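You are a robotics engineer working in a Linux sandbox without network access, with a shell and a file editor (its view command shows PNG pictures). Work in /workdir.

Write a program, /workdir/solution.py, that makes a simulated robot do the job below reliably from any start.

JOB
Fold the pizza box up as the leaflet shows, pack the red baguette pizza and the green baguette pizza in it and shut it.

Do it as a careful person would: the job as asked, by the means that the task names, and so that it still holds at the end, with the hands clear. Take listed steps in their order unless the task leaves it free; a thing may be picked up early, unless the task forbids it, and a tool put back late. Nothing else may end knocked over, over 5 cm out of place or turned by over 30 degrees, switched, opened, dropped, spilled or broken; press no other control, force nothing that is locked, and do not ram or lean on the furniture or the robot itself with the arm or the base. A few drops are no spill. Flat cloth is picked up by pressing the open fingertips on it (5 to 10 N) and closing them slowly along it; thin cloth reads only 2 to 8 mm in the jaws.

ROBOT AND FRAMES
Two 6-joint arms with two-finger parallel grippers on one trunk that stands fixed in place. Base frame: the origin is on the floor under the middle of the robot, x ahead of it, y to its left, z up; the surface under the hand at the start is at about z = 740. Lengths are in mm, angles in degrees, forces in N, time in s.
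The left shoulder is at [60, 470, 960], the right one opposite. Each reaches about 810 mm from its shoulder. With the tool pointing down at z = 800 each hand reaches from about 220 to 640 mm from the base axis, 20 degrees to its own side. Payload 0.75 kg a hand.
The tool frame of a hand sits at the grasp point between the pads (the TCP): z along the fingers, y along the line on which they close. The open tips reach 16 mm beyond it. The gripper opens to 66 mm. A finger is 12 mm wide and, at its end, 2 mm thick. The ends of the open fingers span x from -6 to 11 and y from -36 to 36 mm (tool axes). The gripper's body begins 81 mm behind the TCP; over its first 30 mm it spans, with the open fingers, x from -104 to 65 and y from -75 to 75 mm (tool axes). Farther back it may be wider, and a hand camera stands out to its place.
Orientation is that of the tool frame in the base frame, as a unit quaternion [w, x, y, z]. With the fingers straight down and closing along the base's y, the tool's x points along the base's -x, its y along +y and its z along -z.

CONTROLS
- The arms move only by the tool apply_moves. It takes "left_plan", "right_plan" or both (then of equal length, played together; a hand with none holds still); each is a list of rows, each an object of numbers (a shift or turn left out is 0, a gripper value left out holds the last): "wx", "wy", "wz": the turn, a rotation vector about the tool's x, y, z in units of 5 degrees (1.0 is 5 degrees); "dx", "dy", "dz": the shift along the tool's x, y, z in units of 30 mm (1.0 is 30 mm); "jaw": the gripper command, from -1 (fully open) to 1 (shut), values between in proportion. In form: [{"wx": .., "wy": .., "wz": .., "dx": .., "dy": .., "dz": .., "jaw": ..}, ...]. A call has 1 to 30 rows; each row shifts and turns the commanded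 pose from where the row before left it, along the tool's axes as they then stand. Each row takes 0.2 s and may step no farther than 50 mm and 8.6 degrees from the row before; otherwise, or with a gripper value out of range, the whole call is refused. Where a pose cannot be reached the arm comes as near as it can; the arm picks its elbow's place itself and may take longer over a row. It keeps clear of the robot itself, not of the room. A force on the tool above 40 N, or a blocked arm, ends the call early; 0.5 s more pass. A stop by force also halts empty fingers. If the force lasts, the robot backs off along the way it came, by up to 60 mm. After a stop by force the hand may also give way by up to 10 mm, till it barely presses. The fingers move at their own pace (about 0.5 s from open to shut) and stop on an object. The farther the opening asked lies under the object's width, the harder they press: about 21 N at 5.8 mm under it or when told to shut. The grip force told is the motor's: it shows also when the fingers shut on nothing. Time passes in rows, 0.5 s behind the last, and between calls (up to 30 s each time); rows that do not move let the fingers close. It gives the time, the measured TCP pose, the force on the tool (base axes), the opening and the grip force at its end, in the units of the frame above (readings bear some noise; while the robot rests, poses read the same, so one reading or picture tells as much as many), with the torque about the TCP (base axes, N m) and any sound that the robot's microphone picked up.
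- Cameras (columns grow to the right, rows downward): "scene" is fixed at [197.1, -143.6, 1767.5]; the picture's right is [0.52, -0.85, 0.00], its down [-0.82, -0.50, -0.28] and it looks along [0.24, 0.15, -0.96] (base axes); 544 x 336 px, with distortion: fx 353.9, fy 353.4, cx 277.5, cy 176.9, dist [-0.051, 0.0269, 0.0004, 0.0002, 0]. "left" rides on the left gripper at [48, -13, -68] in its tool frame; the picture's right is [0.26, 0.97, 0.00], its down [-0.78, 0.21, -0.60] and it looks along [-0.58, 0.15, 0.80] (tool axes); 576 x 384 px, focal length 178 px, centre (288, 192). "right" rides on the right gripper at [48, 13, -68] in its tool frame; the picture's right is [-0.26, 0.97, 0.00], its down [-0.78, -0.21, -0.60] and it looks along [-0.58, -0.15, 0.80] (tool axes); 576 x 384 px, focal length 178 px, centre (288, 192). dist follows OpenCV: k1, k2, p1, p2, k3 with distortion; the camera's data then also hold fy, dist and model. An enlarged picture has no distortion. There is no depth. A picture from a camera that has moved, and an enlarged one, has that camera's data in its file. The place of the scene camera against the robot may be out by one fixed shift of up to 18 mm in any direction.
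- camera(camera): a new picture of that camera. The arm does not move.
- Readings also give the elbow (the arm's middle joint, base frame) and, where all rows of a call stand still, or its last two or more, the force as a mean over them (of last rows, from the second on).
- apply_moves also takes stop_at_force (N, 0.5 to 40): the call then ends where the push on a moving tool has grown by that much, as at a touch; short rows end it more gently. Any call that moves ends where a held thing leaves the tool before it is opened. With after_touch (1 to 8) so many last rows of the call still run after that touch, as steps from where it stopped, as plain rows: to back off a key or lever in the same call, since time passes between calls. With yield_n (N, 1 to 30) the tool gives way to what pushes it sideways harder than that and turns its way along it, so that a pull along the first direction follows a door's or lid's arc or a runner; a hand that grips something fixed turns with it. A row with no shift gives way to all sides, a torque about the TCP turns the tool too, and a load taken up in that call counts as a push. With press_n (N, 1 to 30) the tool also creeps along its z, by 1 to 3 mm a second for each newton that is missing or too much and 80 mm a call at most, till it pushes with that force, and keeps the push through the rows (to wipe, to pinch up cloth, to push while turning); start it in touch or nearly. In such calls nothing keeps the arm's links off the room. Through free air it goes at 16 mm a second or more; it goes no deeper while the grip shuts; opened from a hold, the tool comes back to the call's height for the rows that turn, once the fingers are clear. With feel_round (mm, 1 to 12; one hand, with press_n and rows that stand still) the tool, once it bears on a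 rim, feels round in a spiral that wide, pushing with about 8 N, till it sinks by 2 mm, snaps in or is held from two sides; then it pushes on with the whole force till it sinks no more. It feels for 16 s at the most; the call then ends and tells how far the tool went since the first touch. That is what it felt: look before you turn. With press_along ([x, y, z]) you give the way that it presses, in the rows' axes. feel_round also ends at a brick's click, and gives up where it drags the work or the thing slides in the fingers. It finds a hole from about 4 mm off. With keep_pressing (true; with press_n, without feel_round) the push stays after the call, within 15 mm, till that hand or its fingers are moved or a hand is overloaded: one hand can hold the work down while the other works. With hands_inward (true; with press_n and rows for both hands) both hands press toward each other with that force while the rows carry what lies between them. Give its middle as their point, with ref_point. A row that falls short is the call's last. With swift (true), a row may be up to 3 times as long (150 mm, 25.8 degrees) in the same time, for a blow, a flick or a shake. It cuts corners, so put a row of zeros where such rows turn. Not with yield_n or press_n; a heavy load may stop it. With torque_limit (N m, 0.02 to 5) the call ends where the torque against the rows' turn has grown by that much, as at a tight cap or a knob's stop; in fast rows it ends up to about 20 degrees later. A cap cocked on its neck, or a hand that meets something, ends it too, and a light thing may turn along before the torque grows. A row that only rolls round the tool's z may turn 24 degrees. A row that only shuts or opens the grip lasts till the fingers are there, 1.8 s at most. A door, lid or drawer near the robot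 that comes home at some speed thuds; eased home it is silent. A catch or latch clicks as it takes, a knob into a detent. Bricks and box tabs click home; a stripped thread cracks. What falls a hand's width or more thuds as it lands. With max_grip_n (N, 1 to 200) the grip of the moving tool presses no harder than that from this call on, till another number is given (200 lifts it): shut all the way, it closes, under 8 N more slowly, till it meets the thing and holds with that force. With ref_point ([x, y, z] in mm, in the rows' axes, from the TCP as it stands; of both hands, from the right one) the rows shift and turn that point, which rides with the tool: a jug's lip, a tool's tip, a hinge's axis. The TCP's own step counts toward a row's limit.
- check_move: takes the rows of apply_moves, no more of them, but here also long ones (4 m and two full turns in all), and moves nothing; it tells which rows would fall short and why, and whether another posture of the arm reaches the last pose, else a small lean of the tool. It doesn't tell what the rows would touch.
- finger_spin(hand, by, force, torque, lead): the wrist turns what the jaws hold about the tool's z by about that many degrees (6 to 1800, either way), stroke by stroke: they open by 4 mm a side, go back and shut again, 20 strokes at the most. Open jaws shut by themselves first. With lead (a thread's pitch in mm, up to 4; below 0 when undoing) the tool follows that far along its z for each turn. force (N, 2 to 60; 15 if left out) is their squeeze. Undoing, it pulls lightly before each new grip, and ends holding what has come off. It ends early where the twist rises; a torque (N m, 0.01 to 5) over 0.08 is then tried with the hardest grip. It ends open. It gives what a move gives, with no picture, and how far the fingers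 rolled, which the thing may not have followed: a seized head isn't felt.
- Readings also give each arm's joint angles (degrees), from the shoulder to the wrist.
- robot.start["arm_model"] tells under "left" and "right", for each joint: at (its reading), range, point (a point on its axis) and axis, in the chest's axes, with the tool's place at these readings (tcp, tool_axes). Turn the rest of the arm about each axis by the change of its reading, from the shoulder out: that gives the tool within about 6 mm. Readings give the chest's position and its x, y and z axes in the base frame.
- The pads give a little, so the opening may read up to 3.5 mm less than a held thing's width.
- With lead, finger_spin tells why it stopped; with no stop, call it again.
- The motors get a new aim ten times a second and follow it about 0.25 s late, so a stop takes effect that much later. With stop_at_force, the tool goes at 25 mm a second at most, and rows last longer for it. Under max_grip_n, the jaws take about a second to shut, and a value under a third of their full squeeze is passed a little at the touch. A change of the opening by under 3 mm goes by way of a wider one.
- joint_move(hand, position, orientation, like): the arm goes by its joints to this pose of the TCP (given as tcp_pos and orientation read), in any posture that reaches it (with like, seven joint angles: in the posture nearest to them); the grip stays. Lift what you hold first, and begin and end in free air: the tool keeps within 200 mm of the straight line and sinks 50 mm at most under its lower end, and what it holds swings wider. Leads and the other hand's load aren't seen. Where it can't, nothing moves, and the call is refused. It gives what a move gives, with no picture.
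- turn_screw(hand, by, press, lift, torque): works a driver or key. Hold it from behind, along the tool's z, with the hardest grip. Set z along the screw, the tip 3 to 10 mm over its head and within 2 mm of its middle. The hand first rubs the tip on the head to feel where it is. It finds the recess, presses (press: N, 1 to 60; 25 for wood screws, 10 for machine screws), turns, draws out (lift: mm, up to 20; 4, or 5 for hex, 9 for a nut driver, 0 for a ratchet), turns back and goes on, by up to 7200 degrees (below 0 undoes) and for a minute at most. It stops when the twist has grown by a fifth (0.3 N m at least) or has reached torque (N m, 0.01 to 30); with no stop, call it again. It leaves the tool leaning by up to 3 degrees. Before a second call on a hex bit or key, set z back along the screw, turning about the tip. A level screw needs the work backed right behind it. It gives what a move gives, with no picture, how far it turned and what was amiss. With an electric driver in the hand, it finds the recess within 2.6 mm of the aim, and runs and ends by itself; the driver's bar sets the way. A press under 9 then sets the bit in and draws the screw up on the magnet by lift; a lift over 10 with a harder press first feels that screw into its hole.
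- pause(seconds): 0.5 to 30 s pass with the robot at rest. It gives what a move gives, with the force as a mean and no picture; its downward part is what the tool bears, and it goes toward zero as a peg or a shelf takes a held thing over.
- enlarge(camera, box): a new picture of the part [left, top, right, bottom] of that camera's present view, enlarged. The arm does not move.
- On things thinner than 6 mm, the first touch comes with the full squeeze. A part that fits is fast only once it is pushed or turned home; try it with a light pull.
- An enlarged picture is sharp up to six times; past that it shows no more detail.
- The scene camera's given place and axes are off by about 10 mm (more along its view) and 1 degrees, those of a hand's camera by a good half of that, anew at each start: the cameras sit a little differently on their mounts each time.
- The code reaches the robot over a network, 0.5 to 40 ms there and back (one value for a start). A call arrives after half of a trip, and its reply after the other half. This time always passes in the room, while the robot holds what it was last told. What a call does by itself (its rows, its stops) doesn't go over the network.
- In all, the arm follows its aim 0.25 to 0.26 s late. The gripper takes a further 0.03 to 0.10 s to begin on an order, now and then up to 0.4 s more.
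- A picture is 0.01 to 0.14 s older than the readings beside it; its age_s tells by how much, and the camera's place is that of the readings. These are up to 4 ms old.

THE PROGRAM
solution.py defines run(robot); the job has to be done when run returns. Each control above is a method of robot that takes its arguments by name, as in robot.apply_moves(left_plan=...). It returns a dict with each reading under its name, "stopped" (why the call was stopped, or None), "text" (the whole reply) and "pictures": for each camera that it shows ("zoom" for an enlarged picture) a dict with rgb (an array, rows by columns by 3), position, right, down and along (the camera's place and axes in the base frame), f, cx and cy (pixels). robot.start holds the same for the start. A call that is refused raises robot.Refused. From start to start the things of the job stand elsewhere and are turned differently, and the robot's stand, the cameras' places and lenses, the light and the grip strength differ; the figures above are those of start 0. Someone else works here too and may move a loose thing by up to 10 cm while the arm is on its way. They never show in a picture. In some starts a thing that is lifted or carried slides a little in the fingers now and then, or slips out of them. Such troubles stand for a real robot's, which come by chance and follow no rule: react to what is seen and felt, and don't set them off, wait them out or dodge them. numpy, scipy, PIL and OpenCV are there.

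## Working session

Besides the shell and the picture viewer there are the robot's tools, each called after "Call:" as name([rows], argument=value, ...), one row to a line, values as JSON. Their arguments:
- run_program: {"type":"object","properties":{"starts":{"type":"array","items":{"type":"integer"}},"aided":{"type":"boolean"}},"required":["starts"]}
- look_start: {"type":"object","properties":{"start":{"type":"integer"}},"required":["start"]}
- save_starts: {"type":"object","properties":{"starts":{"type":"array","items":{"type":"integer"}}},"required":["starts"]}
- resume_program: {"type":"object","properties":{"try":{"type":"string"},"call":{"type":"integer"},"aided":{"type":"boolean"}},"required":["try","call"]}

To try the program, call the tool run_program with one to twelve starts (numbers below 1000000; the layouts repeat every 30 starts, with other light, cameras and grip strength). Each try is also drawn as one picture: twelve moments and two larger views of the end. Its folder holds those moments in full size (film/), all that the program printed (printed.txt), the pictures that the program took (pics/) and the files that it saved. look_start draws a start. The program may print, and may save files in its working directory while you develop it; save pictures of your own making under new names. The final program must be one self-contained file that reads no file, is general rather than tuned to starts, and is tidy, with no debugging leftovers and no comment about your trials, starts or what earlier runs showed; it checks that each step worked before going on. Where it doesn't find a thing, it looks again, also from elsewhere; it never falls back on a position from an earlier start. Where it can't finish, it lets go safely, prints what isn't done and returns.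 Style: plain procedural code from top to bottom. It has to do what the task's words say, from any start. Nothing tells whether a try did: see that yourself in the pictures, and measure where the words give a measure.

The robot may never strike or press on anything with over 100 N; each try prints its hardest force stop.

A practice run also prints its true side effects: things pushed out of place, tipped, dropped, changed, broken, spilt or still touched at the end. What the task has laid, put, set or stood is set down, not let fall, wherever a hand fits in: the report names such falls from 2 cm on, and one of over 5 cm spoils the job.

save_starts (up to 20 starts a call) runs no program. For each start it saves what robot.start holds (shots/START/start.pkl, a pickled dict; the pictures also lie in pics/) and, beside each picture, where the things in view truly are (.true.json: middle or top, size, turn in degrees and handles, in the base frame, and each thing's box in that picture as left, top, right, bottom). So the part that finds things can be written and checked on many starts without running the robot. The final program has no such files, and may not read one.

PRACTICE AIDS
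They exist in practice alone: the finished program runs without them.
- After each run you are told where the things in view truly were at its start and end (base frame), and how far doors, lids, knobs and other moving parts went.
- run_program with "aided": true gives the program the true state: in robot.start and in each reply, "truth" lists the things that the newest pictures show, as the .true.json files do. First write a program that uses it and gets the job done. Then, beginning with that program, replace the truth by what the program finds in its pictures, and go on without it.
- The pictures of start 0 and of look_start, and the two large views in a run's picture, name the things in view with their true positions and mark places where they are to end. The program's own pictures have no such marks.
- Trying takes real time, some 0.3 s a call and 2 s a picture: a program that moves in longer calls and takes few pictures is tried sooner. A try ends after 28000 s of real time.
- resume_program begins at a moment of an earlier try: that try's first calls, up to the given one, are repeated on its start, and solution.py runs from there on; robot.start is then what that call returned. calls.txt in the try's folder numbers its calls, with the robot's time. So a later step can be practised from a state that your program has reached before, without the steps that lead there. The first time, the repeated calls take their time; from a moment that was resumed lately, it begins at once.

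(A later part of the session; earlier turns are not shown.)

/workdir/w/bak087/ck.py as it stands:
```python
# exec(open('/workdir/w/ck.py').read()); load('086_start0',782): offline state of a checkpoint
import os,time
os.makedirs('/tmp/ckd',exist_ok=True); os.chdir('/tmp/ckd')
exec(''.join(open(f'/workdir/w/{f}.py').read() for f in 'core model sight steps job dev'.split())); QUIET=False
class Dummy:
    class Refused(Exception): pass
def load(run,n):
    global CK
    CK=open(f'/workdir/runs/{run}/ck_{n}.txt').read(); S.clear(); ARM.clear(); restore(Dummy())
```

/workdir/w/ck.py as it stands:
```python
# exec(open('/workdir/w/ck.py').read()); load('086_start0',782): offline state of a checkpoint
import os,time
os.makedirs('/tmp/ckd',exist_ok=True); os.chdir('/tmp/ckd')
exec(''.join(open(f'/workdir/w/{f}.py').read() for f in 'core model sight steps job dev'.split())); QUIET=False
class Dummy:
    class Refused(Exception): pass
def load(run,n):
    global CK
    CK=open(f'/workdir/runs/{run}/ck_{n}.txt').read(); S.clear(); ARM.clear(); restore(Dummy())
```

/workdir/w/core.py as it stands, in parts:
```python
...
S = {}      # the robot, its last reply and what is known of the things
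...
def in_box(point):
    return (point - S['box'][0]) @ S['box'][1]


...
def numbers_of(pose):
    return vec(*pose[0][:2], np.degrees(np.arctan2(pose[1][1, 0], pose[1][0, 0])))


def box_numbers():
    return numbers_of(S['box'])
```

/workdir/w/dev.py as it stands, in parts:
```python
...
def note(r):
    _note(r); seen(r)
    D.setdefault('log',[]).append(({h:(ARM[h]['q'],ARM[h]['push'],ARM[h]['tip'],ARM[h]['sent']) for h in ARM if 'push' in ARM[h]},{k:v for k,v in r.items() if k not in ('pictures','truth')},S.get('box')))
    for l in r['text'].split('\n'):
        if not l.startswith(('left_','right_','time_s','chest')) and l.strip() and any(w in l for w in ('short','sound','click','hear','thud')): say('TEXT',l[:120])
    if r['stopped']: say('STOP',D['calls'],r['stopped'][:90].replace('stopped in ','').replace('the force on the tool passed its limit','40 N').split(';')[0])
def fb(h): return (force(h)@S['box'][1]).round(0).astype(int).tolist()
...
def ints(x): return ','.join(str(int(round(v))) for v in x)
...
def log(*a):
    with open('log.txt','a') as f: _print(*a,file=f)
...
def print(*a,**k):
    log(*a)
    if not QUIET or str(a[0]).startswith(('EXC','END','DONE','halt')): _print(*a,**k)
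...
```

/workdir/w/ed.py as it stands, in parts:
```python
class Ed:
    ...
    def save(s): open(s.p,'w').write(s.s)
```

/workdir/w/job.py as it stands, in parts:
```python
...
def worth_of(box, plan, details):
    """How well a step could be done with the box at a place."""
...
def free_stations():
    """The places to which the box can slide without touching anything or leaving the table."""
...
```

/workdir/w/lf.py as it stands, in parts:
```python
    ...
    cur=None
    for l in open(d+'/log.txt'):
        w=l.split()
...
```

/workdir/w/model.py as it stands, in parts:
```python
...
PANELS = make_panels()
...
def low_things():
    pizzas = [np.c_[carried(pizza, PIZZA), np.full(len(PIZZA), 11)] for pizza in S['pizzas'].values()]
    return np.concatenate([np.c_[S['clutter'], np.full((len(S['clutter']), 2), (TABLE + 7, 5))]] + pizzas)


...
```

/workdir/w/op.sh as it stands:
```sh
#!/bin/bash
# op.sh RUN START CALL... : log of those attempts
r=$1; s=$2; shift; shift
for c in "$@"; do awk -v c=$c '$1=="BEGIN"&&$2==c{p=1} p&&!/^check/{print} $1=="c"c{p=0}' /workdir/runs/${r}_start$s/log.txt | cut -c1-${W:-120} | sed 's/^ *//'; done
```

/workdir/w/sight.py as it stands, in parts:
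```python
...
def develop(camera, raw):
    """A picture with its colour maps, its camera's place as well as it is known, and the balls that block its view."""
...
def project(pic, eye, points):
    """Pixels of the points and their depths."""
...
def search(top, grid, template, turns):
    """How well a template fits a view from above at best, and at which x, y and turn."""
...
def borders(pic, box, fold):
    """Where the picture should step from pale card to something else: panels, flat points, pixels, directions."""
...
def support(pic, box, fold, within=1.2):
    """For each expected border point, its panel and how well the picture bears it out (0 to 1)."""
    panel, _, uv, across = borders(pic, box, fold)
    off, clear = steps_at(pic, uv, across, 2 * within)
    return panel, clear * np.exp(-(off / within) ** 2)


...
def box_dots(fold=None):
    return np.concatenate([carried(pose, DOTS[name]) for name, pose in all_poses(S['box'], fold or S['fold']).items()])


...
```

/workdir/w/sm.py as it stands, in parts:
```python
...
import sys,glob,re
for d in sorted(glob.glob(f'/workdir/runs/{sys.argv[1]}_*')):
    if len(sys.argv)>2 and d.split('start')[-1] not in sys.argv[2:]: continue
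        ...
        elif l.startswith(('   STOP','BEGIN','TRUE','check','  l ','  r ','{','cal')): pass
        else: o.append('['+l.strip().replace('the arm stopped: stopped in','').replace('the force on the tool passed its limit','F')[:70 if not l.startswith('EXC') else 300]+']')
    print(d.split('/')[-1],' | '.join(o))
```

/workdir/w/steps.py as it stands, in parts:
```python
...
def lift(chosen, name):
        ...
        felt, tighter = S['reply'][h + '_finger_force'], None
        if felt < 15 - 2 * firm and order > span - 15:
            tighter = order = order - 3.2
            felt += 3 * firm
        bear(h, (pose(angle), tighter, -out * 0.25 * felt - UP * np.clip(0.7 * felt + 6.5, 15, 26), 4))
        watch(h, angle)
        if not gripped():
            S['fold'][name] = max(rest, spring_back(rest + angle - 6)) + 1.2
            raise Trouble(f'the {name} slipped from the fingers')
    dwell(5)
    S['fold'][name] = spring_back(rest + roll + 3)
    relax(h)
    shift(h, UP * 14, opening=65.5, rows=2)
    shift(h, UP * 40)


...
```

View /workdir/runs/088_start11/film.png

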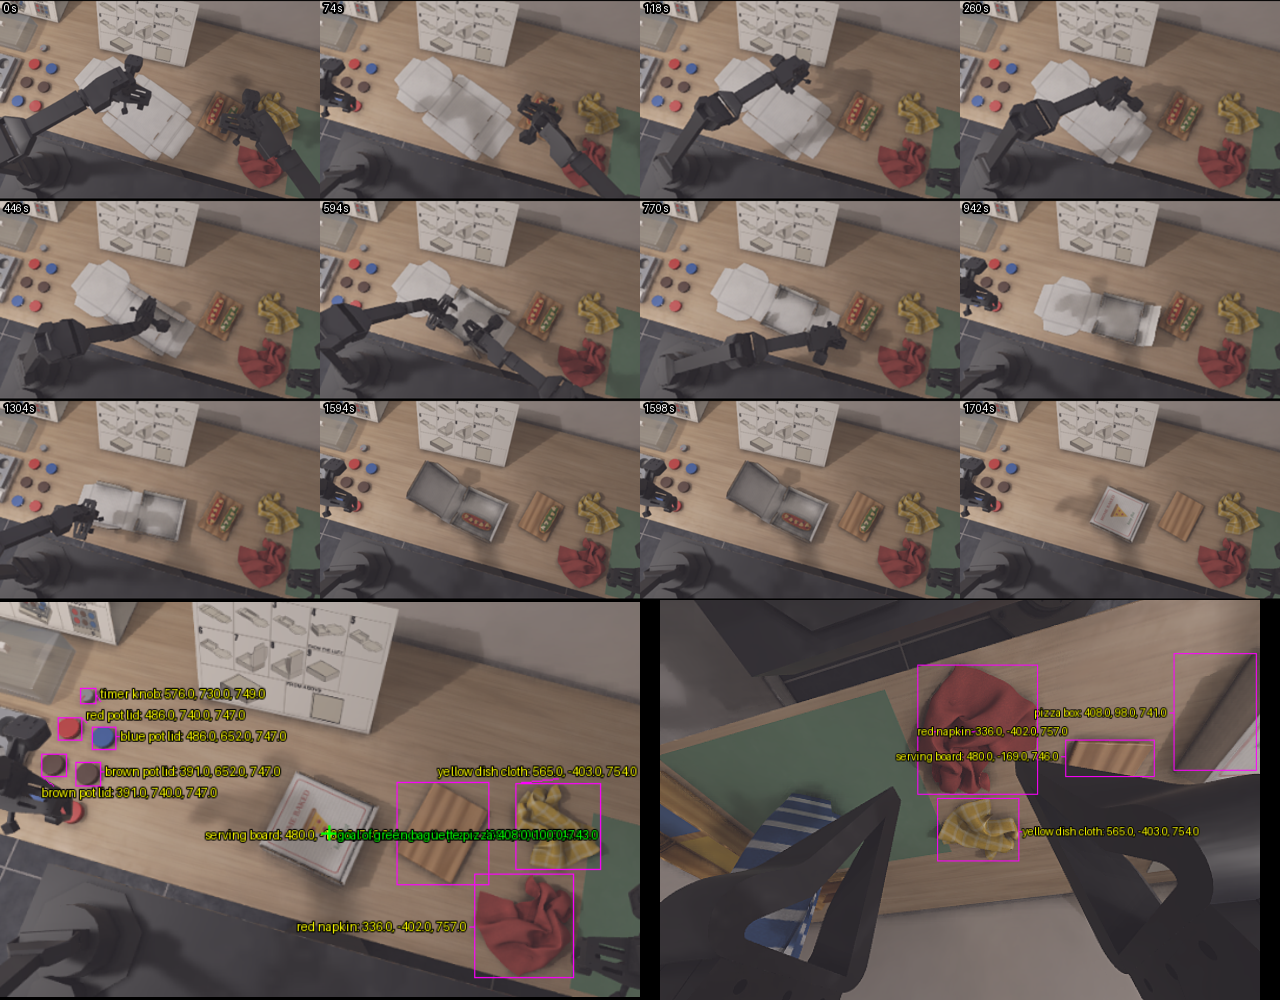

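```bash
cd /workdir; cat > w/sm2.py <<'E'
# sm2.py RUN [starts]: only troubles and mismatches
import sys,glob,re
for d in sorted(glob.glob(f'/workdir/runs/{sys.argv[1]}_*')):
    if len(sys.argv)>2 and d.split('start')[-1] not in sys.argv[2:]: continue
    o=[]; pend=[]; n=0; qs=[]
    for l in open(d+'/log.txt'):
        l=l.rstrip()
        if re.match(r'c\d+ ',l):
            n+=1; m=re.search(r' q(\d+)',l); qs+=[int(m[1])] if m else []
            if pend or '!' in l: o.append(re.sub(r' +',' ',re.sub(r' -?\d+,-?\d+,-?\d+ q\d+','',l))+(' ['+'; '.join(pend)+']' if pend else ''))
            pend=[]
        elif l.startswith(('BEGIN','TRUE','check','  l ','  r ','{','cal','PIZZAS','   z','   TEXT heard: click')): pass
        elif l.startswith(('EXC','END','DONE')): o.append(l[:70])
        else: pend.append(l.strip().replace('the arm stopped: stopped in','').replace('the force on the tool passed its limit','F').replace(' from the fingers','').replace('the ','')[:60])
    print(d.split('/')[-1],n,'ops q',min(qs,default=0),' | '.join(o))
E
python3 w/sm2.py 088 0 11 12 14 15 17 19; cat w/lf.py
```

```text
088_start0 42 ops q 83 c50 lift fs l8 [far side slipped] | c67 lift fs l9 [far side slipped] | c118 bend fs l11 fs=60 [STOP 123 row 14 (left hand): held thing left tool; STOP 124 stopped (left hand): held thing left tool] | c150 lift ns l11 [near side slipped] | c201 lift ns l10 ns=48 [STOP 211 row 3 (left hand): held thing left tool; STOP 218 row 2 (left hand): held thing left tool] | c224 bend ns l12 ns=62 [STOP 229 row 8 (left hand): held thing left tool] | c277 overfold ns l11 ns=86 nfe=-17 nbe=-22 !nbe:-31/-22 [STOP 296 row 3 (left hand): held thing left tool] | c303 ear fbe l11 fs=77 fbe=96 !nbe:-31/-22 | c458 wall r4 F=89 T=79 I=100 ffe=93 [STOP 483 row 2 (right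 hand): held thing left tool] | c569 overfold fw l10 fw=92 [STOP 588 row 3 (left hand): held thing left tool] | c607 lift nw l12 [near wing slipped] | c676 overfold nw l8 nw=90 [STOP 695 row 3 (left hand): held thing left tool] | c736 bend flap l12 flap=57 [STOP 741 row 8 (left hand): held thing left tool; STOP 744 row 4 (left hand): held thing left tool] | c863 lid l6 B=98 lid=84 flap=85 fw=88 !nbe:90/96 fbe:90/96 B:88/98 lid:94/84 pose [ 0.5 9.5 -0.4] | DONE | END 2298s cpu 191 sim 1785.7 calls 902
088_start11 39 ops q 75 c49 lift fs l11 fs=13 [STOP 62 row 3 (left hand): held thing left tool] | c101 bend fs l12 fs=60 [STOP 106 row 6 (left hand): held thing left tool; STOP 109 row 4 (left hand): held thing left tool; STOP 110 stopped (left hand): held thing left tool] | c223 overfold ns l12 ns=85 nfe=-23 nbe=-20 [STOP 242 row 3 (left hand): held thing left tool] | c432 drag l12 !I:11/6 | c443 wall r7 F=90 T=81 I=100 nfe=90 ffe=90 [STOP 468 row 2 (right hand): held thing left tool] | c550 overfold fw l10 fw=87 [STOP 567 row 3 (left hand): held thing left tool] | c622 overfold nw l10 nw=89 [STOP 641 row 3 (left hand): held thing left tool] | c805 lid l6 B=87 lid=99 flap=75 !nbe:90/99 | DONE | END 2171s cpu 206 sim 1704.4 calls 843
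088_start12 45 ops q 83 c100 bend fs l12 fs=63 [STOP 105 row 8 (left hand): held thing left tool; STOP 108 row 2 (left hand): held thing left tool] | c134 lift ns l12 [near side slipped] | c202 bend ns l12 ns=62 [STOP 207 row 8 (left hand): held thing left tool; STOP 210 row 4 (left hand): held thing left tool; STOP 211 stopped (left hand): held thing left tool] | c263 overfold ns l10 ns=86 nfe=-30 nbe=-35 [STOP 282 row 3 (left hand): held thing left tool] | c463 wall r7 F=90 T=76 I=98 nfe=87 [STOP 484 row 2 (right hand): held thing left tool; STOP 485 stopped (right hand): held thing left tool] | c520 lift fw l11 T=90 I=90 fw=8 [STOP 532 row 3 (left hand): held thing left tool] | c571 overfold fw l10 [left hand is caught; STOP 582 row 1 (left hand): 40 N at 40 N (readings;  row 1 (left hand): F at 40 N (readings are from after stop)] | c586 overfold fw l9 fw=91 [STOP 603 row 3 (left hand): held thing left tool] | c622 lift nw l12 [near wing slipped] | c639 lift nw l12 nw=4 [near wing slipped] | c707 overfold nw l8 nw=87 [STOP 726 row 3 (left hand): held thing left tool] | c890 lid l6 B=87 lid=95 flap=86 !nbe:90/94 fbe:90/94 | DONE | END 2414s cpu 201 sim 1843.5 calls 928
088_start14 48 ops q 79 c109 lift ns l12 [near side slipped] | c162 bend ns l12 ns=58 [STOP 167 row 12 (left hand): held thing left tool; STOP 168 stopped (left hand): held thing left tool] | c206 overfold ns l10 ns=85 nfe=-25 nbe=-30 [STOP 225 row 3 (left hand): held thing left tool] | c420 wall r7 F=90 T=79 I=97 nfe=87 ffe=90 [STOP 445 row 2 (right hand): held thing left tool; STOP 447 stopped (right hand): held thing left tool; STOP 449 row 2 (right hand): held thing left tool; STOP 451 stopped (right hand): held thing left tool] | c488 lift fw l11 T=90 I=90 fw=6 [STOP 501 row 3 (left hand): held thing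 left tool] | c524 bend fw l11 fw=47 [STOP 529 row 8 (left hand): held thing left tool] | c543 bend fw l11 fw=65 [STOP 548 row 6 (left hand): held thing left tool] | c560 overfold fw l10 fw=90 [STOP 577 row 3 (left hand): held thing left tool] | c596 lift nw l12 [near wing slipped] | c613 lift nw l12 [near wing slipped] | c630 lift nw l11 [near wing slipped] | c648 lift nw l11 [near wing slipped] | c666 lift nw l12 nw=5 [near wing slipped] | c734 overfold nw l8 nw=88 [STOP 753 row 3 (left hand): held thing left tool] | c795 bend flap l12 flap=60 [STOP 800 row 8 (left hand): held thing left tool; STOP 803 row 4 (left hand): held thing left tool] | c900 pack green r2 [STOP 911 row 11 (right hand): held thing left tool;  row 11 (right hand): held thing left tool; commanded pose i] | c972 lid l6 B=88 lid=95 flap=77 !nbe:90/94 | DONE | END 2364s cpu 211 sim 1925.2 calls 1010
088_start15 42 ops q 89 c378 wall r7 F=89 I=100 ffe=90 [STOP 402 row 2 (right hand): held thing left tool; STOP 404 stopped (right hand): held thing left tool; STOP 406 row 2 (right hand): held thing left tool; STOP 408 stopped (right hand): held thing left tool; TEXT left hand out of reach, approached as far as arm can: r; arm stopped: it fell short] | c544 overfold fw l10 fw=89 [STOP 561 row 3 (left hand): held thing left tool] | c568 lift nw l12 [near wing slipped] | c585 lift nw l12 [STOP 590 row 4 (left hand): 40 N at 43 N (readings;  row 4 (left hand): F at 43 N (readings are from after stop)] | c649 overfold nw l9 nw=89 [STOP 666 row 3 (left hand): held thing left tool] | c708 bend flap l12 flap=61 [STOP 713 row 8 (left hand): held thing left tool] | c808 pack green r-4 [STOP 818 row 6 (right hand): held thing left tool;  row 6 (right hand): held thing left tool; commanded pose is] | DONE | END 2283s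 cpu 206 sim 1812.8 calls 918
088_start17 40 ops q 75 c84 bend fs l11 fs=62 [STOP 89 row 8 (left hand): held thing left tool] | c104 drag l11 [STOP 109 row 6 (left hand): held thing left tool] | c192 overfold ns l10 ns=84 nfe=-21 nbe=-22 [STOP 209 row 3 (left hand): held thing left tool] | c385 wall r7 F=90 I=103 nfe=92 ffe=90 [STOP 407 row 2 (right hand): held thing left tool; STOP 411 row 2 (right hand): held thing left tool; STOP 414 row 2 (right hand): held thing left tool] | c478 bend fw l11 fw=65 [STOP 483 row 6 (left hand): held thing left tool; STOP 486 row 4 (left hand): held thing left tool] | c500 overfold fw l10 fw=91 [STOP 517 row 3 (left hand): held thing left tool] | c524 lift nw l9 [near wing slipped] | c541 lift nw l12 [near wing slipped] | c557 lift nw l12 [near wing slipped] | c623 overfold nw l8 nw=87 [STOP 640 row 3 (left hand): held thing left tool] | c682 bend flap l12 flap=59 [STOP 687 row 8 (left hand): held thing left tool] | c784 pack green r5 [fingers missed green pizza] | DONE | END 2100s cpu 190 sim 1711.8 calls 868
088_start19 40 ops q 72 c84 bend ns l12 ns=63 [STOP 89 row 10 (left hand): held thing left tool] | c115 lift fs l9 [far side slipped] | c167 bend fs l12 fs=64 [STOP 172 row 10 (left hand): held thing left tool] | c184 overfold fs l12 fs=86 ffe=-21 fbe=-21 [STOP 201 row 3 (left hand): held thing left tool] | c208 overfold ns l12 ns=85 nfe=-21 nbe=-24 [STOP 227 row 3 (left hand): held thing left tool] | c392 wall r7 F=90 T=10 ffe=92 [STOP 416 row 2 (right hand): held thing left tool; STOP 418 stopped (right hand): held thing left tool; STOP 420 row 2 (right hand): held thing left tool; TEXT left hand out of reach, approached as far as arm can: r; arm stopped: it fell short] | c505 lift fw l11 T=90 I=90 fw=8 [STOP 518 row 4 (left hand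): held thing left tool] | c541 bend fw l11 fw=60 [STOP 546 row 12 (left hand): held thing left tool; STOP 547 stopped (left hand): held thing left tool] | c561 overfold fw l10 fw=90 [STOP 580 row 3 (left hand): held thing left tool] | c623 bend nw l12 nw=55 [STOP 628 row 8 (left hand): held thing left tool] | c642 overfold nw l8 nw=88 [STOP 659 row 3 (left hand): held thing left tool] | c703 bend flap l12 flap=59 [STOP 708 row 8 (left hand): held thing left tool] | c720 lid l10 [STOP 732 row 6 (left hand): held thing left tool; STOP 736 row 1 (right hand): 40 N at 40 N (reading;  row 1 (right hand): F at 40 N (readings are from after stop] | DONE | END 2247s cpu 167 sim 1799.5 calls 918
# lf.py RUN [first|second]: one line per lift
import sys,glob,re
for d in sorted(glob.glob(f'/workdir/runs/{sys.argv[1]}_start*')):
    cur=None
    for l in open(d+'/log.txt'):
        w=l.split()
        if not w: continue
        if w[0]=='BEGIN': cur=[d.split('start')[1],w[1],w[-1]] if w[2]=='lift' else None; first=False
        elif cur is None: continue
        elif re.match(r'c\d+$',w[0]):
            if len(sys.argv)<3 or (sys.argv[2]=='first')==first: print(' '.join(cur),'=>',' '.join(w[6:])[:24])
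            cur=None
        elif w[0] in 'lr' and ' o ' in l:
            f=w[w.index('f')+1].split(','); o=w[w.index('o')+1]
            if w[1]=='landed': continue
            if w[1]=='level': first=True; cur=[x for x in cur if not x.startswith('L')]+['L'+w[3]]
            else: cur.append(f"{w[1][0] if w[1][0].isalpha() else ''}{o}/{max(abs(int(f[0])),abs(int(f[1])))},{f[2]}")
        elif w[0]=='STOP': cur.append('STOP40' if '40 N' in l else 'left')
        elif 'slipped' in l: cur.append('SLIP')
        elif 'slid' in l: cur.append('SLID')
```

```bash
cd /workdir; w/op.sh 088 4 49 66 203 222; w/op.sh 088 20 502 742 759;  w/op.sh 088 7 118 189; w/op.sh 088 16 49 486 482
```

```text
BEGIN 49 lift fs
l landed (0, 1) 22 3.1 90,0,2 e 1,0,1 f 0,-1,18 o 66,0 
l level -2.1 -35 90,0,2 e 1,0,1 f 3,2,24 o 65,0 
l level -2.7 35 90,0,2 e 1,0,0 f -2,4,21 o 65,0 
l light 92,1,2 e -1,-1,0 f 1,-1,9 o 51,2 
l grip 92,1,2 e -1,-1,1 f 7,-2,18 o 50,16 
l 11 88,2,2 e 2,-2,1 f 4,-2,14 o 48,10 fs=13
l 22 88,2,1 e 3,-2,2 f 3,0,11 o 44,0 fs=0
the far side slipped from the fingers
TRUE [343, 151, 741] 18.0 
c49 lift fs l12 338,151,18 q79 
BEGIN 66 lift fs
l landed (0, 1) 22 3.1 89,21,2 e 2,-1,1 f -2,2,16 o 66,0 
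l level -2.1 11 89,21,2 e 2,-1,1 f 3,0,24 o 66,0 
l light 89,21,2 e 1,-1,0 f 0,1,6 o 52,6 
l grip 91,22,2 e 0,-1,1 f 6,-1,21 o 49,13 
l 11 90,21,2 e 1,-2,1 f 4,-1,12 o 49,13 fs=13
l 22 89,22,1 e 2,-2,2 f 2,0,12 o 44,0 fs=0
the far side slipped from the fingers
TRUE [336, 149, 741] 18.0 
c66 lift fs l12 332,149,18 q80 
BEGIN 203 lift fs
l landed (0, 1) 22 3.1 91,1,2 e 0,-1,1 f 1,1,16 o 66,0 
l level -2.1 -30 91,1,2 e 0,-1,1 f 4,0,22 o 66,0 
l level -2.7 35 91,1,2 e 0,-1,1 f -1,4,21 o 66,0 
l light 93,1,2 e -2,-1,0 f 0,1,6 o 51,4 
l grip 93,1,2 e -2,-1,1 f 5,-1,19 o 48,10 
l 11 89,2,3 e 1,-3,0 f 4,-3,12 o 47,8 fs=14
l 22 89,3,0 e 2,-4,3 f 4,0,16 o 40,0 fs=0
the far side slipped from the fingers
TRUE [287, 130, 741] 19.0 
c203 lift fs l11 282,130,19 q66 
BEGIN 222 lift fs
l landed (0, 1) 22 3.1 90,22,2 e 2,-1,1 f -3,5,17 o 66,0 
l level -2.1 34 89,22,2 e 2,-1,1 f 3,2,20 o 66,0 
l light 90,23,2 e 1,-3,1 f 2,-1,5 o 51,0 
l grip 90,23,2 e 1,-3,1 f 2,1,22 o 50,19 
l 11 89,23,2 e 2,-3,1 f 6,-1,15 o 49,16 fs=13
l 22 89,23,2 e 2,-3,1 f 3,0,16 o 49,26 fs=24
TRUE [283, 128, 741] 20.0 fs=8?
c222 lift fs l12 279,128,19 q70 fs=10
BEGIN 502 lift fw
l landed (0, 1) 22 3.4 80,211,3 e 2,0,0 f -9,4,24 o 59,2 
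l level -2.1 9 81,211,3 e 2,0,0 f 0,-2,25 o 58,1 
l light 81,210,4 e 1,0,-1 f 1,1,8 o 44,4 
l grip 82,210,4 e 0,0,0 f 7,-1,18 o 41,14 
l 11 79,211,3 e 4,-1,0 f 3,-1,12 o 41,15 fw=13
l 22 78,211,1 e 5,-1,1 f -1,1,17 o 37,0 fw=0
the far wing slipped from the fingers
TRUE [402, 108, 742] 1.0 ns=90? fs=89? nfe=90? ffe=90? nbe=93 fbe=94? F=90? T=90? I=89?
c502 lift fw l11 403,111,2 q89 T=90 I=90
BEGIN 742 lift nw
l landed (0, 1) 22 3.4 -84,251,4 e 1,-1,-1 f -2,0,20 o 58,0 
l level -2.1 -33 -84,251,4 e 1,-1,-1 f -3,0,18 o 57,0 
l level -2.7 -23 -83,251,4 e 0,-1,-1 f -5,3,22 o 57,0 
l level -3.2 36 -83,251,4 e 0,-1,-2 f -1,0,17 o 58,1 
l light -83,249,5 e 0,0,-2 f 0,-1,0 o 43,0 
l grip -84,251,4 e 1,-1,-1 f -2,-1,4 o 39,5 
l 11 -81,250,2 e -2,0,0 f -6,0,22 o 33,0 
the near wing slipped from the fingers
TRUE [417, 95, 742] -1.0 ns=90? fs=89? nfe=90? ffe=90? nbe=93 fbe=94? F=90? T=90? I=89? fw=89
c742 lift nw l12 418,98,-1 q88 
BEGIN 759 lift nw
l landed (0, -1) 22 3.4 -82,251,3 e -1,-1,-1 f -9,4,28 o 57,0 
l level -2.1 -30 -82,251,3 e -1,-1,-1 f -7,2,27 o 57,0 
l level -2.7 -29 -82,251,3 e -1,-1,-1 f -6,2,27 o 57,0 
l level -3.2 7 -82,251,4 e -1,0,-1 f -2,0,21 o 57,0 
l light -81,251,4 e -2,0,-2 f 1,1,7 o 44,4 
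l grip -82,251,4 e -1,0,-1 f -1,-2,13 o 41,13 
l 11 -81,251,3 e -2,0,-1 f -1,1,12 o 40,0 nw=5
the near wing slipped from the fingers
TRUE [426, 90, 742] -2.0 ns=90? fs=89? nfe=90? ffe=90? nbe=93 fbe=94? F=90? T=90? I=89? fw=89
c759 lift nw l12 427,94,-2 q89 
BEGIN 118 lift ns
l landed (0, 1) 22 2.2 -92,1,2 e 1,-1,1 f -1,-1,16 o 66,0 
l level -2.1 -29 -91,1,2 e 0,-1,1 f -4,0,18 o 65,0 
l level -2.7 -30 -91,1,2 e 0,-1,1 f -3,1,15 o 65,0 
l level -3.2 37 -91,1,2 e 0,-1,0 f 0,0,16 o 66,0 
l light -91,1,2 e 0,-1,0 f -1,0,7 o 51,3 
l grip -92,2,2 e 1,-2,0 f -2,-1,10 o 46,8 
l 11 -86,0,1 e -4,0,2 f -4,0,19 o 38,0 ns=0
the near side slipped from the fingers
TRUE [440, 200, 741] -3.0 fs=57?
c118 lift ns l12 437,199,-3 q98 
BEGIN 189 lift ns
l landed (0, -1) 22 2.2 -93,21,2 e 1,-1,0 f -2,0,17 o 65,0 
l level -2.1 -34 -92,21,2 e 1,-1,1 f -5,0,20 o 64,0 
l level -2.7 -29 -92,21,2 e 1,-1,0 f -2,1,15 o 65,0 
l level -3.2 -9 -93,21,2 e 1,-1,0 f -1,-2,9 o 65,0 
l light -92,21,2 e 1,-1,0 f 0,1,6 o 53,6 
l grip -93,21,3 e 2,-1,0 f -2,-1,13 o 48,10 
l 11 -92,21,3 e 1,-1,0 f -11,4,26 o 46,12 ns=15
l 22 -92,21,3 e 0,-1,-1 f -4,0,18 o 46,12 ns=26
TRUE [462, 197, 742] -3.0 ns=10 fs=56?
c189 lift ns l12 459,195,-3 q98 ns=9
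BEGIN 49 lift fs
l landed (0, 1) 22 3.4 90,0,1 e 1,0,1 f -3,4,19 o 66,0 
l level -2.1 3 90,0,1 e 1,0,1 f 2,0,20 o 66,0 
l light 90,0,2 e 1,0,1 f 1,0,8 o 52,4 
l grip 90,1,1 e 0,0,2 f 4,0,19 o 50,14 
l 11 89,1,2 e 1,-1,2 f 4,0,15 o 50,15 fs=13
l 22 89,0,2 e 2,0,1 f 2,2,18 o 50,16 fs=24
TRUE [391, 217, 741] 18.0 fs=9?
c49 lift fs l12 392,218,18 q92 fs=9
BEGIN 482 lift fw
l landed (0, 1) 22 3.4 82,210,1 e 1,0,1 f 1,0,13 o 58,0 
l level -2.1 -32 82,210,1 e 1,0,1 f 4,1,25 o 58,0 
l level -2.7 32 82,210,2 e 1,0,1 f -3,0,20 o 58,0 
l light 82,210,2 e 1,0,1 f 2,-1,7 o 44,6 
l grip 82,210,2 e 1,0,2 f 3,1,22 o 41,13 
l 11 79,211,1 e 3,-1,1 f 6,-1,15 o 41,13 fw=14
l 22 79,210,1 e 4,0,1 f 4,1,13 o 41,13 fw=25
TRUE [398, 111, 742] 0.0 ns=90? fs=89? nfe=90? ffe=90? nbe=92 fbe=92? F=90? T=90? I=89? fw=10
c482 lift fw l11 400,111,1 q72 T=90 I=90 fw=7
```

```bash
cd /workdir; python3 w/lf.py 088 first | sed 's/ => / >/' | cut -c1-110 > /tmp/lf.txt; wc -l /tmp/lf.txt; grep -c SLIP /tmp/lf.txt; grep -v SLIP /tmp/lf.txt | awk '{$2="";print}' | cut -c1-85; echo; grep SLIP /tmp/lf.txt | awk '{$2="";print}' | sed 's/ SLIP.*//' | cut -c1-85
```

```text
111 /tmp/lf.txt
51
0  fs L26 l52,4/1,9 g49,16/4,19 49,15/7,14 49,15/2,17 >fs=17
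0  ns L28 l52,5/0,5 g48,12/4,15 48,12/6,18 48,12/3,16 >ns=9
0  I L33 l51,6/0,6 g47,13/5,13 47,12/8,22 46,12/4,18 >I=5
0  fw L31 l45,5/1,8 g44,18/6,22 43,16/8,16 42,16/4,18 >T=90 I=90 fw=8
0  nw L40 l42,0/1,2 g40,11/1,11 40,11/9,28 40,12/5,18 >nw=11
0  flap L18 l44,4/2,8 g41,16/5,17 41,15/4,16 41,15/4,20 >flap=10
11  fs L32 l53,8/4,10 g50,17/6,21 50,16/6,13 50,17/5,16 left >fs=13
11  ns L31 l51,1/1,2 g48,14/3,15 48,14/10,24 48,14/3,15 >
11  ns L43 l50,0/1,1 g49,14/2,13 48,13/9,27 48,13/4,18 >ns=16
11  I L13 l49,3/4,4 g49,18/10,22 49,19/3,18 49,18/3,23 >I=6
11  fw L34 l44,4/1,8 g41,14/8,20 41,14/7,12 41,14/1,19 >T=90 I=90 fw=7
11  nw L17 l44,5/1,5 g40,13/2,10 40,13/10,24 40,13/5,19 >nw=11
11  flap L31 l43,2/3,10 g42,14/4,15 40,9/3,16 38,14/4,23 >flap=7
12  fs L15 l52,5/1,5 g51,19/7,21 50,18/9,15 50,17/3,20 >fs=9
12  ns L-13 l53,6/1,8 g49,18/3,14 49,18/9,20 49,18/5,18 >ns=9
12  I L-8 l51,5/2,6 g46,13/4,16 46,12/5,15 46,12/4,17 >I=6
12  fw L2 l45,5/1,6 g44,22/3,22 42,21/7,17 42,21/1,26 left >T=90 I=90 fw=8
12  nw L33 l45,4/1,10 g40,13/5,12 40,12/6,17 40,12/4,22 >nw=12
12  flap L-8 l47,8/1,11 g42,17/5,19 38,10/4,17 38,20/3,17 >flap=7
14  fs L35 l51,4/1,6 g50,16/4,19 50,16/6,13 50,16/4,16 >fs=9
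14  ns L36 l50,0/1,7 g48,10/2,12 48,10/7,21 48,9/4,16 >ns=10
14  I L41 l49,2/1,4 g48,14/2,13 47,14/10,24 47,13/6,19 >I=5
14  fw L31 l44,5/2,8 g42,16/4,20 42,19/8,16 42,20/2,20 left >T=90 I=90 fw=6
14  flap L17 l45,6/2,7 g41,13/3,15 41,13/7,21 41,13/3,16 >flap=9
15  fs L7 l51,4/2,4 g50,16/3,19 50,14/6,15 50,32/2,18 >fs=11
15  ns L35 l51,1/0,4 g49,12/3,15 49,11/7,20 49,12/4,18 >ns=10
15  I L43 l49,1/1,3 g46,9/2,16 46,9/9,23 46,9/2,15 >I=6
15  fw L2 l45,7/0,8 g44,20/5,24 42,16/8,16 42,15/4,16 >T=90 I=90 fw=7
15  nw L15 l46,9/3,16 g42,13/0,10 42,12/8,20 40,7/6,17 >nw=11
15  flap L20 l45,10/2,12 g40,7/5,14 38,12/6,22 37,11/3,20 >flap=10
16  fs L3 l52,4/1,8 g50,14/4,19 50,15/4,15 50,16/2,18 >fs=9
16  ns L34 l52,5/4,11 g50,16/4,16 50,16/5,17 48,10/5,19 >ns=10
16  I L36 l50,4/1,6 g48,16/8,22 48,16/7,13 48,14/6,16 >I=5
16  fw L32 l44,6/2,7 g41,13/3,22 41,13/6,15 41,13/4,13 >T=90 I=90 fw=7
16  nw L11 l44,2/1,8 g41,10/2,8 40,10/11,27 40,10/5,16 >nw=11
16  flap L5 l44,5/3,5 g42,14/3,18 42,13/7,20 41,13/4,15 >flap=9
17  fs L23 l52,4/4,7 g50,13/3,20 50,13/6,14 50,13/4,17 >fs=9
17  ns L33 l51,2/2,4 g48,13/3,14 48,13/6,18 48,13/5,18 >ns=8
17  I L7 l49,2/1,4 g47,10/4,15 47,10/9,22 47,10/3,17 >I=7
17  fw L35 l44,5/4,13 g42,16/4,20 42,26/7,14 42,14/3,26 >T=90 I=90 fw=8
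17  nw L-13 l44,3/1,4 g40,9/2,7 40,9/9,26 40,8/2,12 >nw=13
17  flap L33 l45,7/1,9 g42,13/4,17 40,8/4,16 40,19/3,18 >flap=7
19  ns L35 l51,3/1,8 g48,10/3,15 48,11/6,17 48,10/4,14 >ns=9
19  fs L37 l51,4/4,8 g48,13/4,20 48,13/6,14 48,13/1,16 >fs=10
19  I L39 l49,2/1,4 g48,16/3,17 48,16/10,24 48,15/5,17 >I=9
19  fw L30 l44,5/2,6 g42,18/5,21 42,31/6,17 42,17/6,30 left >T=90 I=90 fw=8
19  nw L33 l44,7/3,12 g41,13/2,11 42,13/6,25 41,13/2,14 >nw=11
19  flap L29 l44,7/2,8 g41,13/5,14 39,8/5,17 38,16/4,20 >flap=8
20  ns L41 l51,2/1,5 g48,10/1,12 48,9/8,23 48,9/3,16 >ns=12
20  fs L33 l52,4/3,7 g49,16/4,19 49,16/7,15 49,16/5,17 >fs=15
20  I L33 l50,3/3,7 g47,13/7,19 47,13/4,13 47,13/4,19 >I=10
4  fs L34 l51,0/2,5 g50,19/2,22 49,16/6,15 49,26/3,16 >fs=10
7  fs L5 l53,5/3,7 g52,20/7,22 49,12/8,16 49,13/3,17 >fs=9
7  ns L-9 l53,6/1,6 g48,10/2,13 46,12/11,26 46,12/4,18 >ns=9
9  fs L7 l52,4/2,6 g49,16/4,21 49,14/8,14 49,15/5,17 >fs=9
9  ns L36 l50,0/0,0 g48,10/3,13 48,9/10,26 48,9/4,18 >ns=10
9  I L32 l49,2/2,4 g45,5/5,21 45,16/7,16 45,16/3,17 >I=6
9  fw L5 l44,6/0,9 g42,17/5,21 42,17/7,15 42,16/6,16 left >T=90 I=90 fw=6
9  nw L38 l43,2/1,2 g40,8/2,9 38,13/12,30 38,13/4,21 >nw=10
9  flap L33 l44,6/1,6 g42,16/4,16 40,12/5,20 40,12/4,18 >flap=9

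0  fs L15 l52,4/3,5 g51,18/5,24 48,12/7,15 40,0/3,14
0  fs L18 l52,5/1,7 g50,15/4,20 49,13/6,16 41,0/2,15
0  ns L39 l50,0/1,1 g47,10/3,14 37,0/5,22
0  nw L33 l44,4/1,7 g39,10/1,9 29,0/4,17
12  ns L42 l51,1/0,5 g47,10/3,14 45,15/7,23 37,0/2,14
12  nw L33 l43,2/1,1 g38,9/2,6 29,0/5,20
12  nw L33 l45,4/1,2 g40,13/3,10 40,12/9,24 34,0/1,8
14  ns L18 l51,4/1,8 g48,8/3,11 45,10/9,25 41,0/1,13
14  nw L6 l45,7/1,9 g40,10/3,7 36,0/5,16
14  nw L-4 l44,5/1,6 g39,8/1,6 32,0/7,21
14  nw L34 l43,0/2,2 g40,6/1,7 32,0/9,25
14  nw L38 l43,0/1,0 g38,6/0,7 34,0/6,16
14  nw L33 l43,0/0,5 g41,10/2,12 41,10/9,23 37,0/2,12
15  nw L3 l46,8/3,16 g40,8/2,8 37,9/8,22 34,0/0,8
16  flap L17 l44,4/1,6 g42,14/5,20 37,0/1,13
17  nw L33 l44,4/2,5 g39,7/2,5 33,0/8,22
17  nw L29 l44,7/2,9 g39,7/1,6 33,0/6,19
17  nw L1 l44,2/1,4 g40,9/2,9 40,9/7,23 37,0/1,11
19  fs L35 l52,7/2,8 g47,10/4,22 47,10/5,12 44,0/3,13
20  ns L40 l51,2/1,2 g48,10/2,15 48,9/9,24 45,0/1,12
20  fw L9 l44,4/1,8 g41,14/7,18 41,15/3,12 37,0/1,17
20  fw L31 l44,4/3,7 g41,13/7,22 36,0/4,12
20  fw L-12 l44,5/1,7 g42,17/5,20 42,14/6,15 37,0/3,13
20  fw L30 l44,4/1,6 g41,13/8,19 41,13/4,12 36,0/1,16
20  fw L23 l44,5/0,8 g42,16/6,20 42,16/7,14 37,0/0,18
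20  nw L36 l43,0/1,0 g39,5/2,4 33,0/6,22
20  nw L7 l44,4/1,7 g41,13/2,13 40,0/1,12
20  nw L35 l43,1/1,1 g40,9/2,11 36,0/5,20
20  nw L32 l43,0/1,1 g40,9/2,13 36,0/6,23
20  nw L9 l43,3/0,6 g40,8/1,11 34,0/7,19
20  nw L-1 l45,7/1,5 g41,10/3,10 37,0/6,16
20  nw L38 l43,0/0,0 g40,8/1,12 33,0/6,21
20  nw L40 l43,2/1,2 g39,8/1,9 36,0/5,20
20  nw L37 l43,0/1,3 g40,8/3,9 32,0/9,26
20  nw L30 l44,5/1,6 g40,10/2,10 40,9/8,19 37,0/2,12
20  nw L40 l43,1/0,2 g39,7/2,8 33,0/8,26
20  nw L36 l42,0/1,4 g39,7/1,8 33,0/7,23
4  fs L35 l51,2/1,9 g50,16/7,18 48,10/4,14 44,0/3,11
4  fs L11 l52,6/1,6 g49,13/6,21 49,13/4,12 44,0/2,12
4  fs L37 l51,4/1,7 g48,10/6,20 44,0/5,12
4  fs L38 l50,1/0,6 g48,10/6,20 48,10/4,12 44,0/1,13
4  fs L17 l52,4/1,7 g49,13/6,20 49,13/4,12 44,0/1,13
4  fs L33 l52,6/2,7 g49,16/5,19 48,13/6,15 43,0/3,12
4  fs L27 l51,3/1,6 g48,10/4,20 48,10/2,14 44,0/2,13
4  fs L-13 l51,4/0,6 g49,13/5,22 49,13/3,12 44,0/1,11
4  fs L37 l50,1/1,6 g48,13/5,19 48,12/5,13 43,0/3,13
4  fs L35 l51,4/1,6 g48,10/5,19 47,8/4,12 40,0/4,16
7  ns L37 l51,3/1,7 g46,8/2,10 38,0/4,19
7  ns L38 l50,1/1,3 g47,10/3,10 36,0/9,25
7  ns L40 l52,3/1,3 g47,8/2,10 37,0/6,23
7  ns L-6 l52,4/1,6 g47,10/3,14 38,0/6,20
```

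```bash
cd /workdir; grep -h "^check" runs/088_start9/log.txt | tail -6 | sed 's/np.float64//g' | cut -c1-120; grep -h "^check" runs/088_start16/log.txt | tail -7 | sed 's/np.float64//g'| cut -c1-120; python3 - <<'E'
import glob,re,numpy as np
for d in sorted(glob.glob('/workdir/runs/088_*')):
    o=[]
    for l in open(d+'/log.txt'):
        if l.startswith('check'):
            v=[float(x) for x in re.findall(r'-?\d+\.\d*(?:e-?\d+)?',l.replace('float64',''))]
            if max(map(abs,v[2:]))>2.5: o.append(np.round(v,1).tolist())
    print(d[-7:],o[:6])
E
ls runs/088_start16/pics | tail -12
```

```text
check ((0.6269974340954545), (0.6464778010772273), array([-0.4,  0.1,  0.1]))
check ((0.5642483107125011), (0.5833143012110407), array([-0.1,  0.2,  0.1]))
check ((0.5336425146456583), (0.635059760391325), array([0.2, 2.2, 0.3]))
check ((0.4616450287416205), (0.6037864019822916), array([0.2, 4. , 0.2]))
check ((0.4565983532241901), (0.5759197824253487), array([0.1, 3.4, 0.2]))
check ((0.443230341934391), (0.6033390803279809), array([0.1, 4.2, 0.2]))
check ((0.6608950066553549), (0.6728467049761673), array([0.1, 0.3, 0.1]))
check ((0.5189425638161895), (0.5389976647009557), array([0.2, 0.5, 0.2]))
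check ((0.4738032616032616), (0.5519057740807354), array([0.2, 1.9, 0. ]))
check ((0.4830836585854805), (0.5788598162880115), array([0.3, 2.9, 0. ]))
check ((0.46571828321067454), (0.5697271627978799), array([0.2, 3.6, 0. ]))
check ((0.4813476428880055), (0.5846597088713348), array([ 0. ,  3.7, -0.1]))
check ((0.461485781640672), (0.5538836829391145), array([0.2, 3.6, 0. ]))
_start0 []
start11 []
start12 []
start14 []
start15 []
start16 [[0.5, 0.6, 0.3, 2.9, 0.0], [0.5, 0.6, 0.2, 3.6, 0.0], [0.5, 0.6, 0.0, 3.7, -0.1], [0.5, 0.6, 0.2, 3.6, 0.0]]
start17 []
start19 []
start20 []
_start4 []
_start7 []
_start9 [[0.5, 0.6, 0.2, 4.0, 0.2], [0.5, 0.6, 0.1, 3.4, 0.2], [0.4, 0.6, 0.1, 4.2, 0.2]]
919_zoom.json
919_zoom.png
925_zoom.json
925_zoom.png
926_scene.json
926_scene.png
927_zoom.json
927_zoom.png
928_scene.json
928_scene.png
929_zoom.json
929_zoom.png
```

```bash
cd /workdir; cat > /tmp/ov.py <<'E'
exec(open('/workdir/w/ck.py').read())
import json,glob,sys
from PIL import Image
def rawpic(p):
    j=json.load(open(p+'.json')); j['rgb']=np.array(Image.open(p+'.png').convert('RGB')); 
    if 'f' not in j: print(j.keys())
    return j
def overlay(pic,box,fold,out,sc=2):
    im=cv2.resize(pic['rgb'],None,fx=sc,fy=sc,interpolation=cv2.INTER_CUBIC)
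    panel,_,uv,ac=borders(pic,box,fold); b=support(pic,box,fold,1.5)[1]
    for (u,v),w in zip(uv,b): cv2.circle(im,(int((u+.5)*sc),int((v+.5)*sc)),1,(0,255,0) if w>.4 else (255,0,0),-1)
    Image.fromarray(im).save(out); print({list(PANELS)[k]:(int((panel==k).sum()),round(b[panel==k].mean(),2)) for k in set(panel)})
E
cat > /tmp/o1.py <<'E'
exec(open('/tmp/ov.py').read())
load('088_start16',870)
pic=develop('scene',rawpic('/workdir/runs/088_start16/pics/927_zoom'))
overlay(pic,S['box'],S['fold'],'/tmp/a.png',2); print(pic['rgb'].shape, pic['eye'][0], in_box(pic['eye'][0]))
E
python3 /tmp/o1.py
```

```text
{'base': (3, np.float64(0.48)), 'front wall': (26, np.float64(0.98)), 'wall top': (2, np.float64(0.8)), 'inner wall': (50, np.float64(0.08)), 'back wall': (19, np.float64(0.75)), 'lid': (3, np.float64(0.08)), 'flap': (27, np.float64(0.02)), 'near side': (26, np.float64(0.35)), 'near wing': (28, np.float64(0.59)), 'near back ear': (18, np.float64(0.29)), 'far side': (27, np.float64(0.95)), 'far wing': (30, np.float64(0.66)), 'far back ear': (16, np.float64(0.33))}
(333, 544, 3) [ 193.3   71.6 1769.9] [-194.3  -29.9 1029.9]
```

View /tmp/a.png

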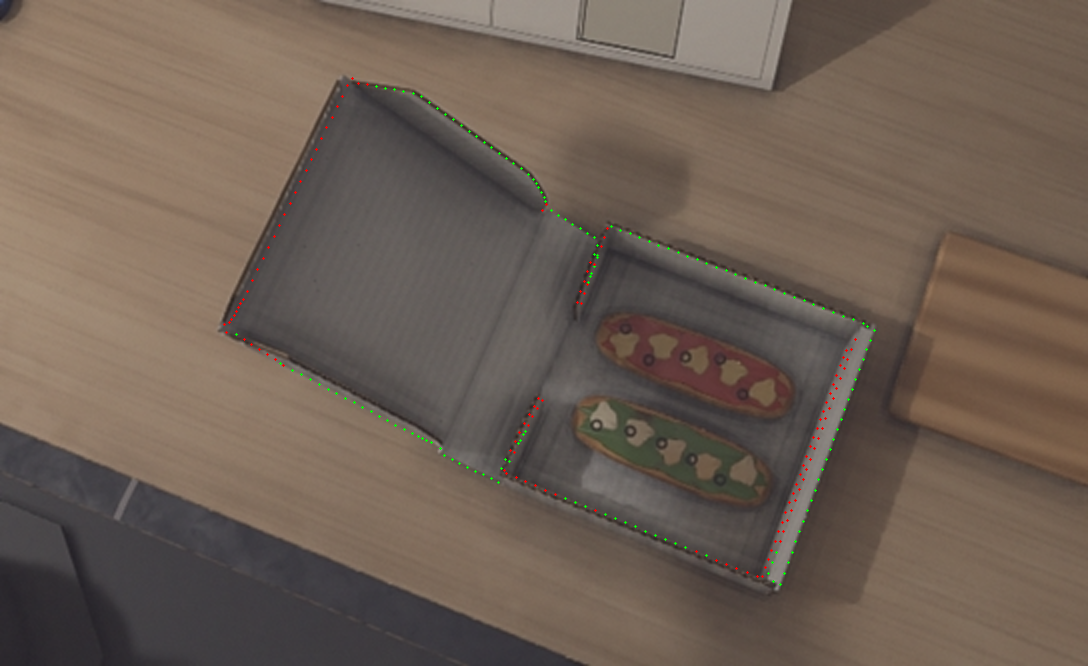

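```bash
cd /workdir; W=130 w/op.sh 088 9 394 | tail -22; W=130 w/op.sh 088 15 378 | tail -9;  W=130 w/op.sh 088 19 392 | tail -7; cat > /tmp/t7.py <<'E'
exec(open('/workdir/w/ck.py').read())
load('088_start7',266)
print(box_numbers(),S['edge'],len(S['clutter']),len(S['things']))
L=list(free_stations()); print(len(L),[ints(numbers_of(b)) for b in L[:8]])
for b in L[:3]: print(worth_of(b,plan_overfold,['far side',152]),worth_of(S['box'],plan_drag,[b]))
dots=box_dots(); 
for n,t in (('things',S['things']),('low',low_things())):
    d=cdist(dots,t[:,:3])-t[:,3]; i,j=np.unravel_index(d.argmin(),d.shape); print(n,d.min(),dots[i],t[j])
E
python3 /tmp/t7.py
```

```text
r  21,-108,56 e 3,0,2 f -3,-6,5 o 66,0 T=28 I=22
r  20,-103,49 e 3,0,3 f -3,-4,6 o 66,0 T=48
r  20,-96,43 e 3,3,5 f -4,-5,6 o 56,1 T=73
r  25,-86,40 e -1,1,2 f -4,-3,5 o 42,1 T=90 I=18
r held 25,-85,40 e -2,1,2 f -3,-3,4 o 42,0 
r  27,-80,36 e -4,-1,-3 f -2,-1,4 o 39,1 nfe=92 T=96 I=20
r  27,-82,33 e -4,0,-7 f -3,-5,7 o 33,2 I=32
STOP 419 row 2 (right hand): the held thing left the tool
r  28,-84,28 e -5,0,-8 f 1,3,1 o 29,4 nfe=90 F=88 I=47
STOP 423 row 2 (right hand): the held thing left the tool
r  29,-85,28 e -5,0,-12 f 1,3,2 o 25,2 I=53
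r shut 29,-88,28 e -5,-3,-13 f -1,-1,5 o 18,31 I=64
r shut 29,-87,25 e -5,-6,-16 f 0,1,8 o 19,26 T=92 I=69
r shut 27,-88,20 e -4,-6,-11 f 1,3,6 o 18,32 T=84 I=82
r shut 26,-92,16 e -3,-2,-7 f 0,1,5 o 9,24 T=71 I=109
r eased 26,-92,16 e -2,-2,-7 f -2,-2,4 o 8,24 
TEXT left hand out of reach, approached as far as the arm can: row 12 (row 12: the arm would meet the other arm; short by 14.
the arm stopped: it fell short
TEXT right hand out of reach, approached as far as the arm can: row 1 (row 1: the arm would meet the other arm; short by 9.0 
the arm stopped: it fell short
TRUE [404, 100, 741] 2.0 ns=88? fs=90? nfe=90? ffe=90? nbe=96 fbe=94? F=90? T=72? I=108?
c394 wall r5 407,99,2 q85 T=51 I=70 nfe=86
r shut 4,-92,20 e -4,-1,-12 f 0,-1,2 o 8,33 T=71 I=110
r eased 4,-91,19 e -4,-2,-12 f -1,0,5 o 9,9 T=73 I=107
l 4 -76,-96,60 e -1,1,0 f 0,-1,2 o 0,24 T=75 I=105
l 13 -78,-96,59 e 1,2,0 f 0,-4,12 o 0,23 
l 21 -84,-98,57 e 7,4,3 f 1,-2,17 o 0,24 T=78 I=102
TEXT left hand out of reach, approached as far as the arm can: row 1 (row 1: the arm would meet the robot's body; short by 6.
the arm stopped: it fell short
TRUE [392, 105, 741] 0.0 ns=89? fs=90? nfe=90? ffe=90? nbe=90 fbe=94? F=90? T=79? I=100?
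c378 wall r7 392,106,0 q95 F=89 I=100 ffe=90
l 4 -76,-101,59 e -1,2,0 f -1,-1,6 o 0,26 T=76 I=105
l 13 -77,-102,57 e 0,3,2 f 2,-5,9 o 0,26 
l 21 -77,-102,57 e 0,3,3 f 2,-3,19 o 0,26 
TEXT left hand out of reach, approached as far as the arm can: row 2 (row 2: the arm would meet the robot's body; short by 4.
the arm stopped: it fell short
TRUE [376, 79, 741] 1.0 ns=90? fs=90? nfe=90? ffe=90? nbe=89? fbe=97? F=90? T=78? I=101?
c392 wall r7 383,84,2 q81 F=90 T=10 ffe=92
[509.7 188.   -2. ] 216.0 1167 136
0 []
things 60.91806824771648 [640.2 377.5 741.4] [720. 334. 740.  30.]
low 2.6308915192474194 [407.3  98.3 752.2] [402. 100. 747.   5.]
```

```bash
cd /workdir; cat > /tmp/t8.py <<'E'
exec(open('/tmp/ov.py').read())
ims=[]
for run,n in (('088_start7',266),('088_start20',742),('088_start9',486),('088_start4',222)):
    load(run,n)
    f=[p for p in sorted(glob.glob(f'/workdir/runs/{run}/pics/*_scene.png')) if int(p.split('/')[-1][:-10].split('_')[0])<=n][-1]
    pic=develop('scene',rawpic(f[:-4])); im=cv2.resize(pic['rgb'],None,fx=2,fy=2)
    uv=project(pic,pic['eye'],np.c_[S['clutter'],np.full(len(S['clutter']),740.)])[0]
    for u,v in uv: cv2.circle(im,(int(u*2+1),int(v*2+1)),1,(255,255,0),-1)
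    c=project(pic,pic['eye'],S['box'][0][None])[0][0]*2; x=int(np.clip(c[0]-300,0,1088-600)); y=int(np.clip(c[1]-200,0,672-400))
    ims.append(im[y:y+400,x:x+600]); print(f)
Image.fromarray(np.vstack([np.hstack(ims[:2]),np.hstack(ims[2:])])).save('/tmp/a.png')
E
python3 /tmp/t8.py
```

```text
/workdir/runs/088_start7/pics/263_scene.png
/workdir/runs/088_start20/pics/500_scene.png
/workdir/runs/088_start9/pics/437_scene.png
/workdir/runs/088_start4/pics/214_scene.png
```

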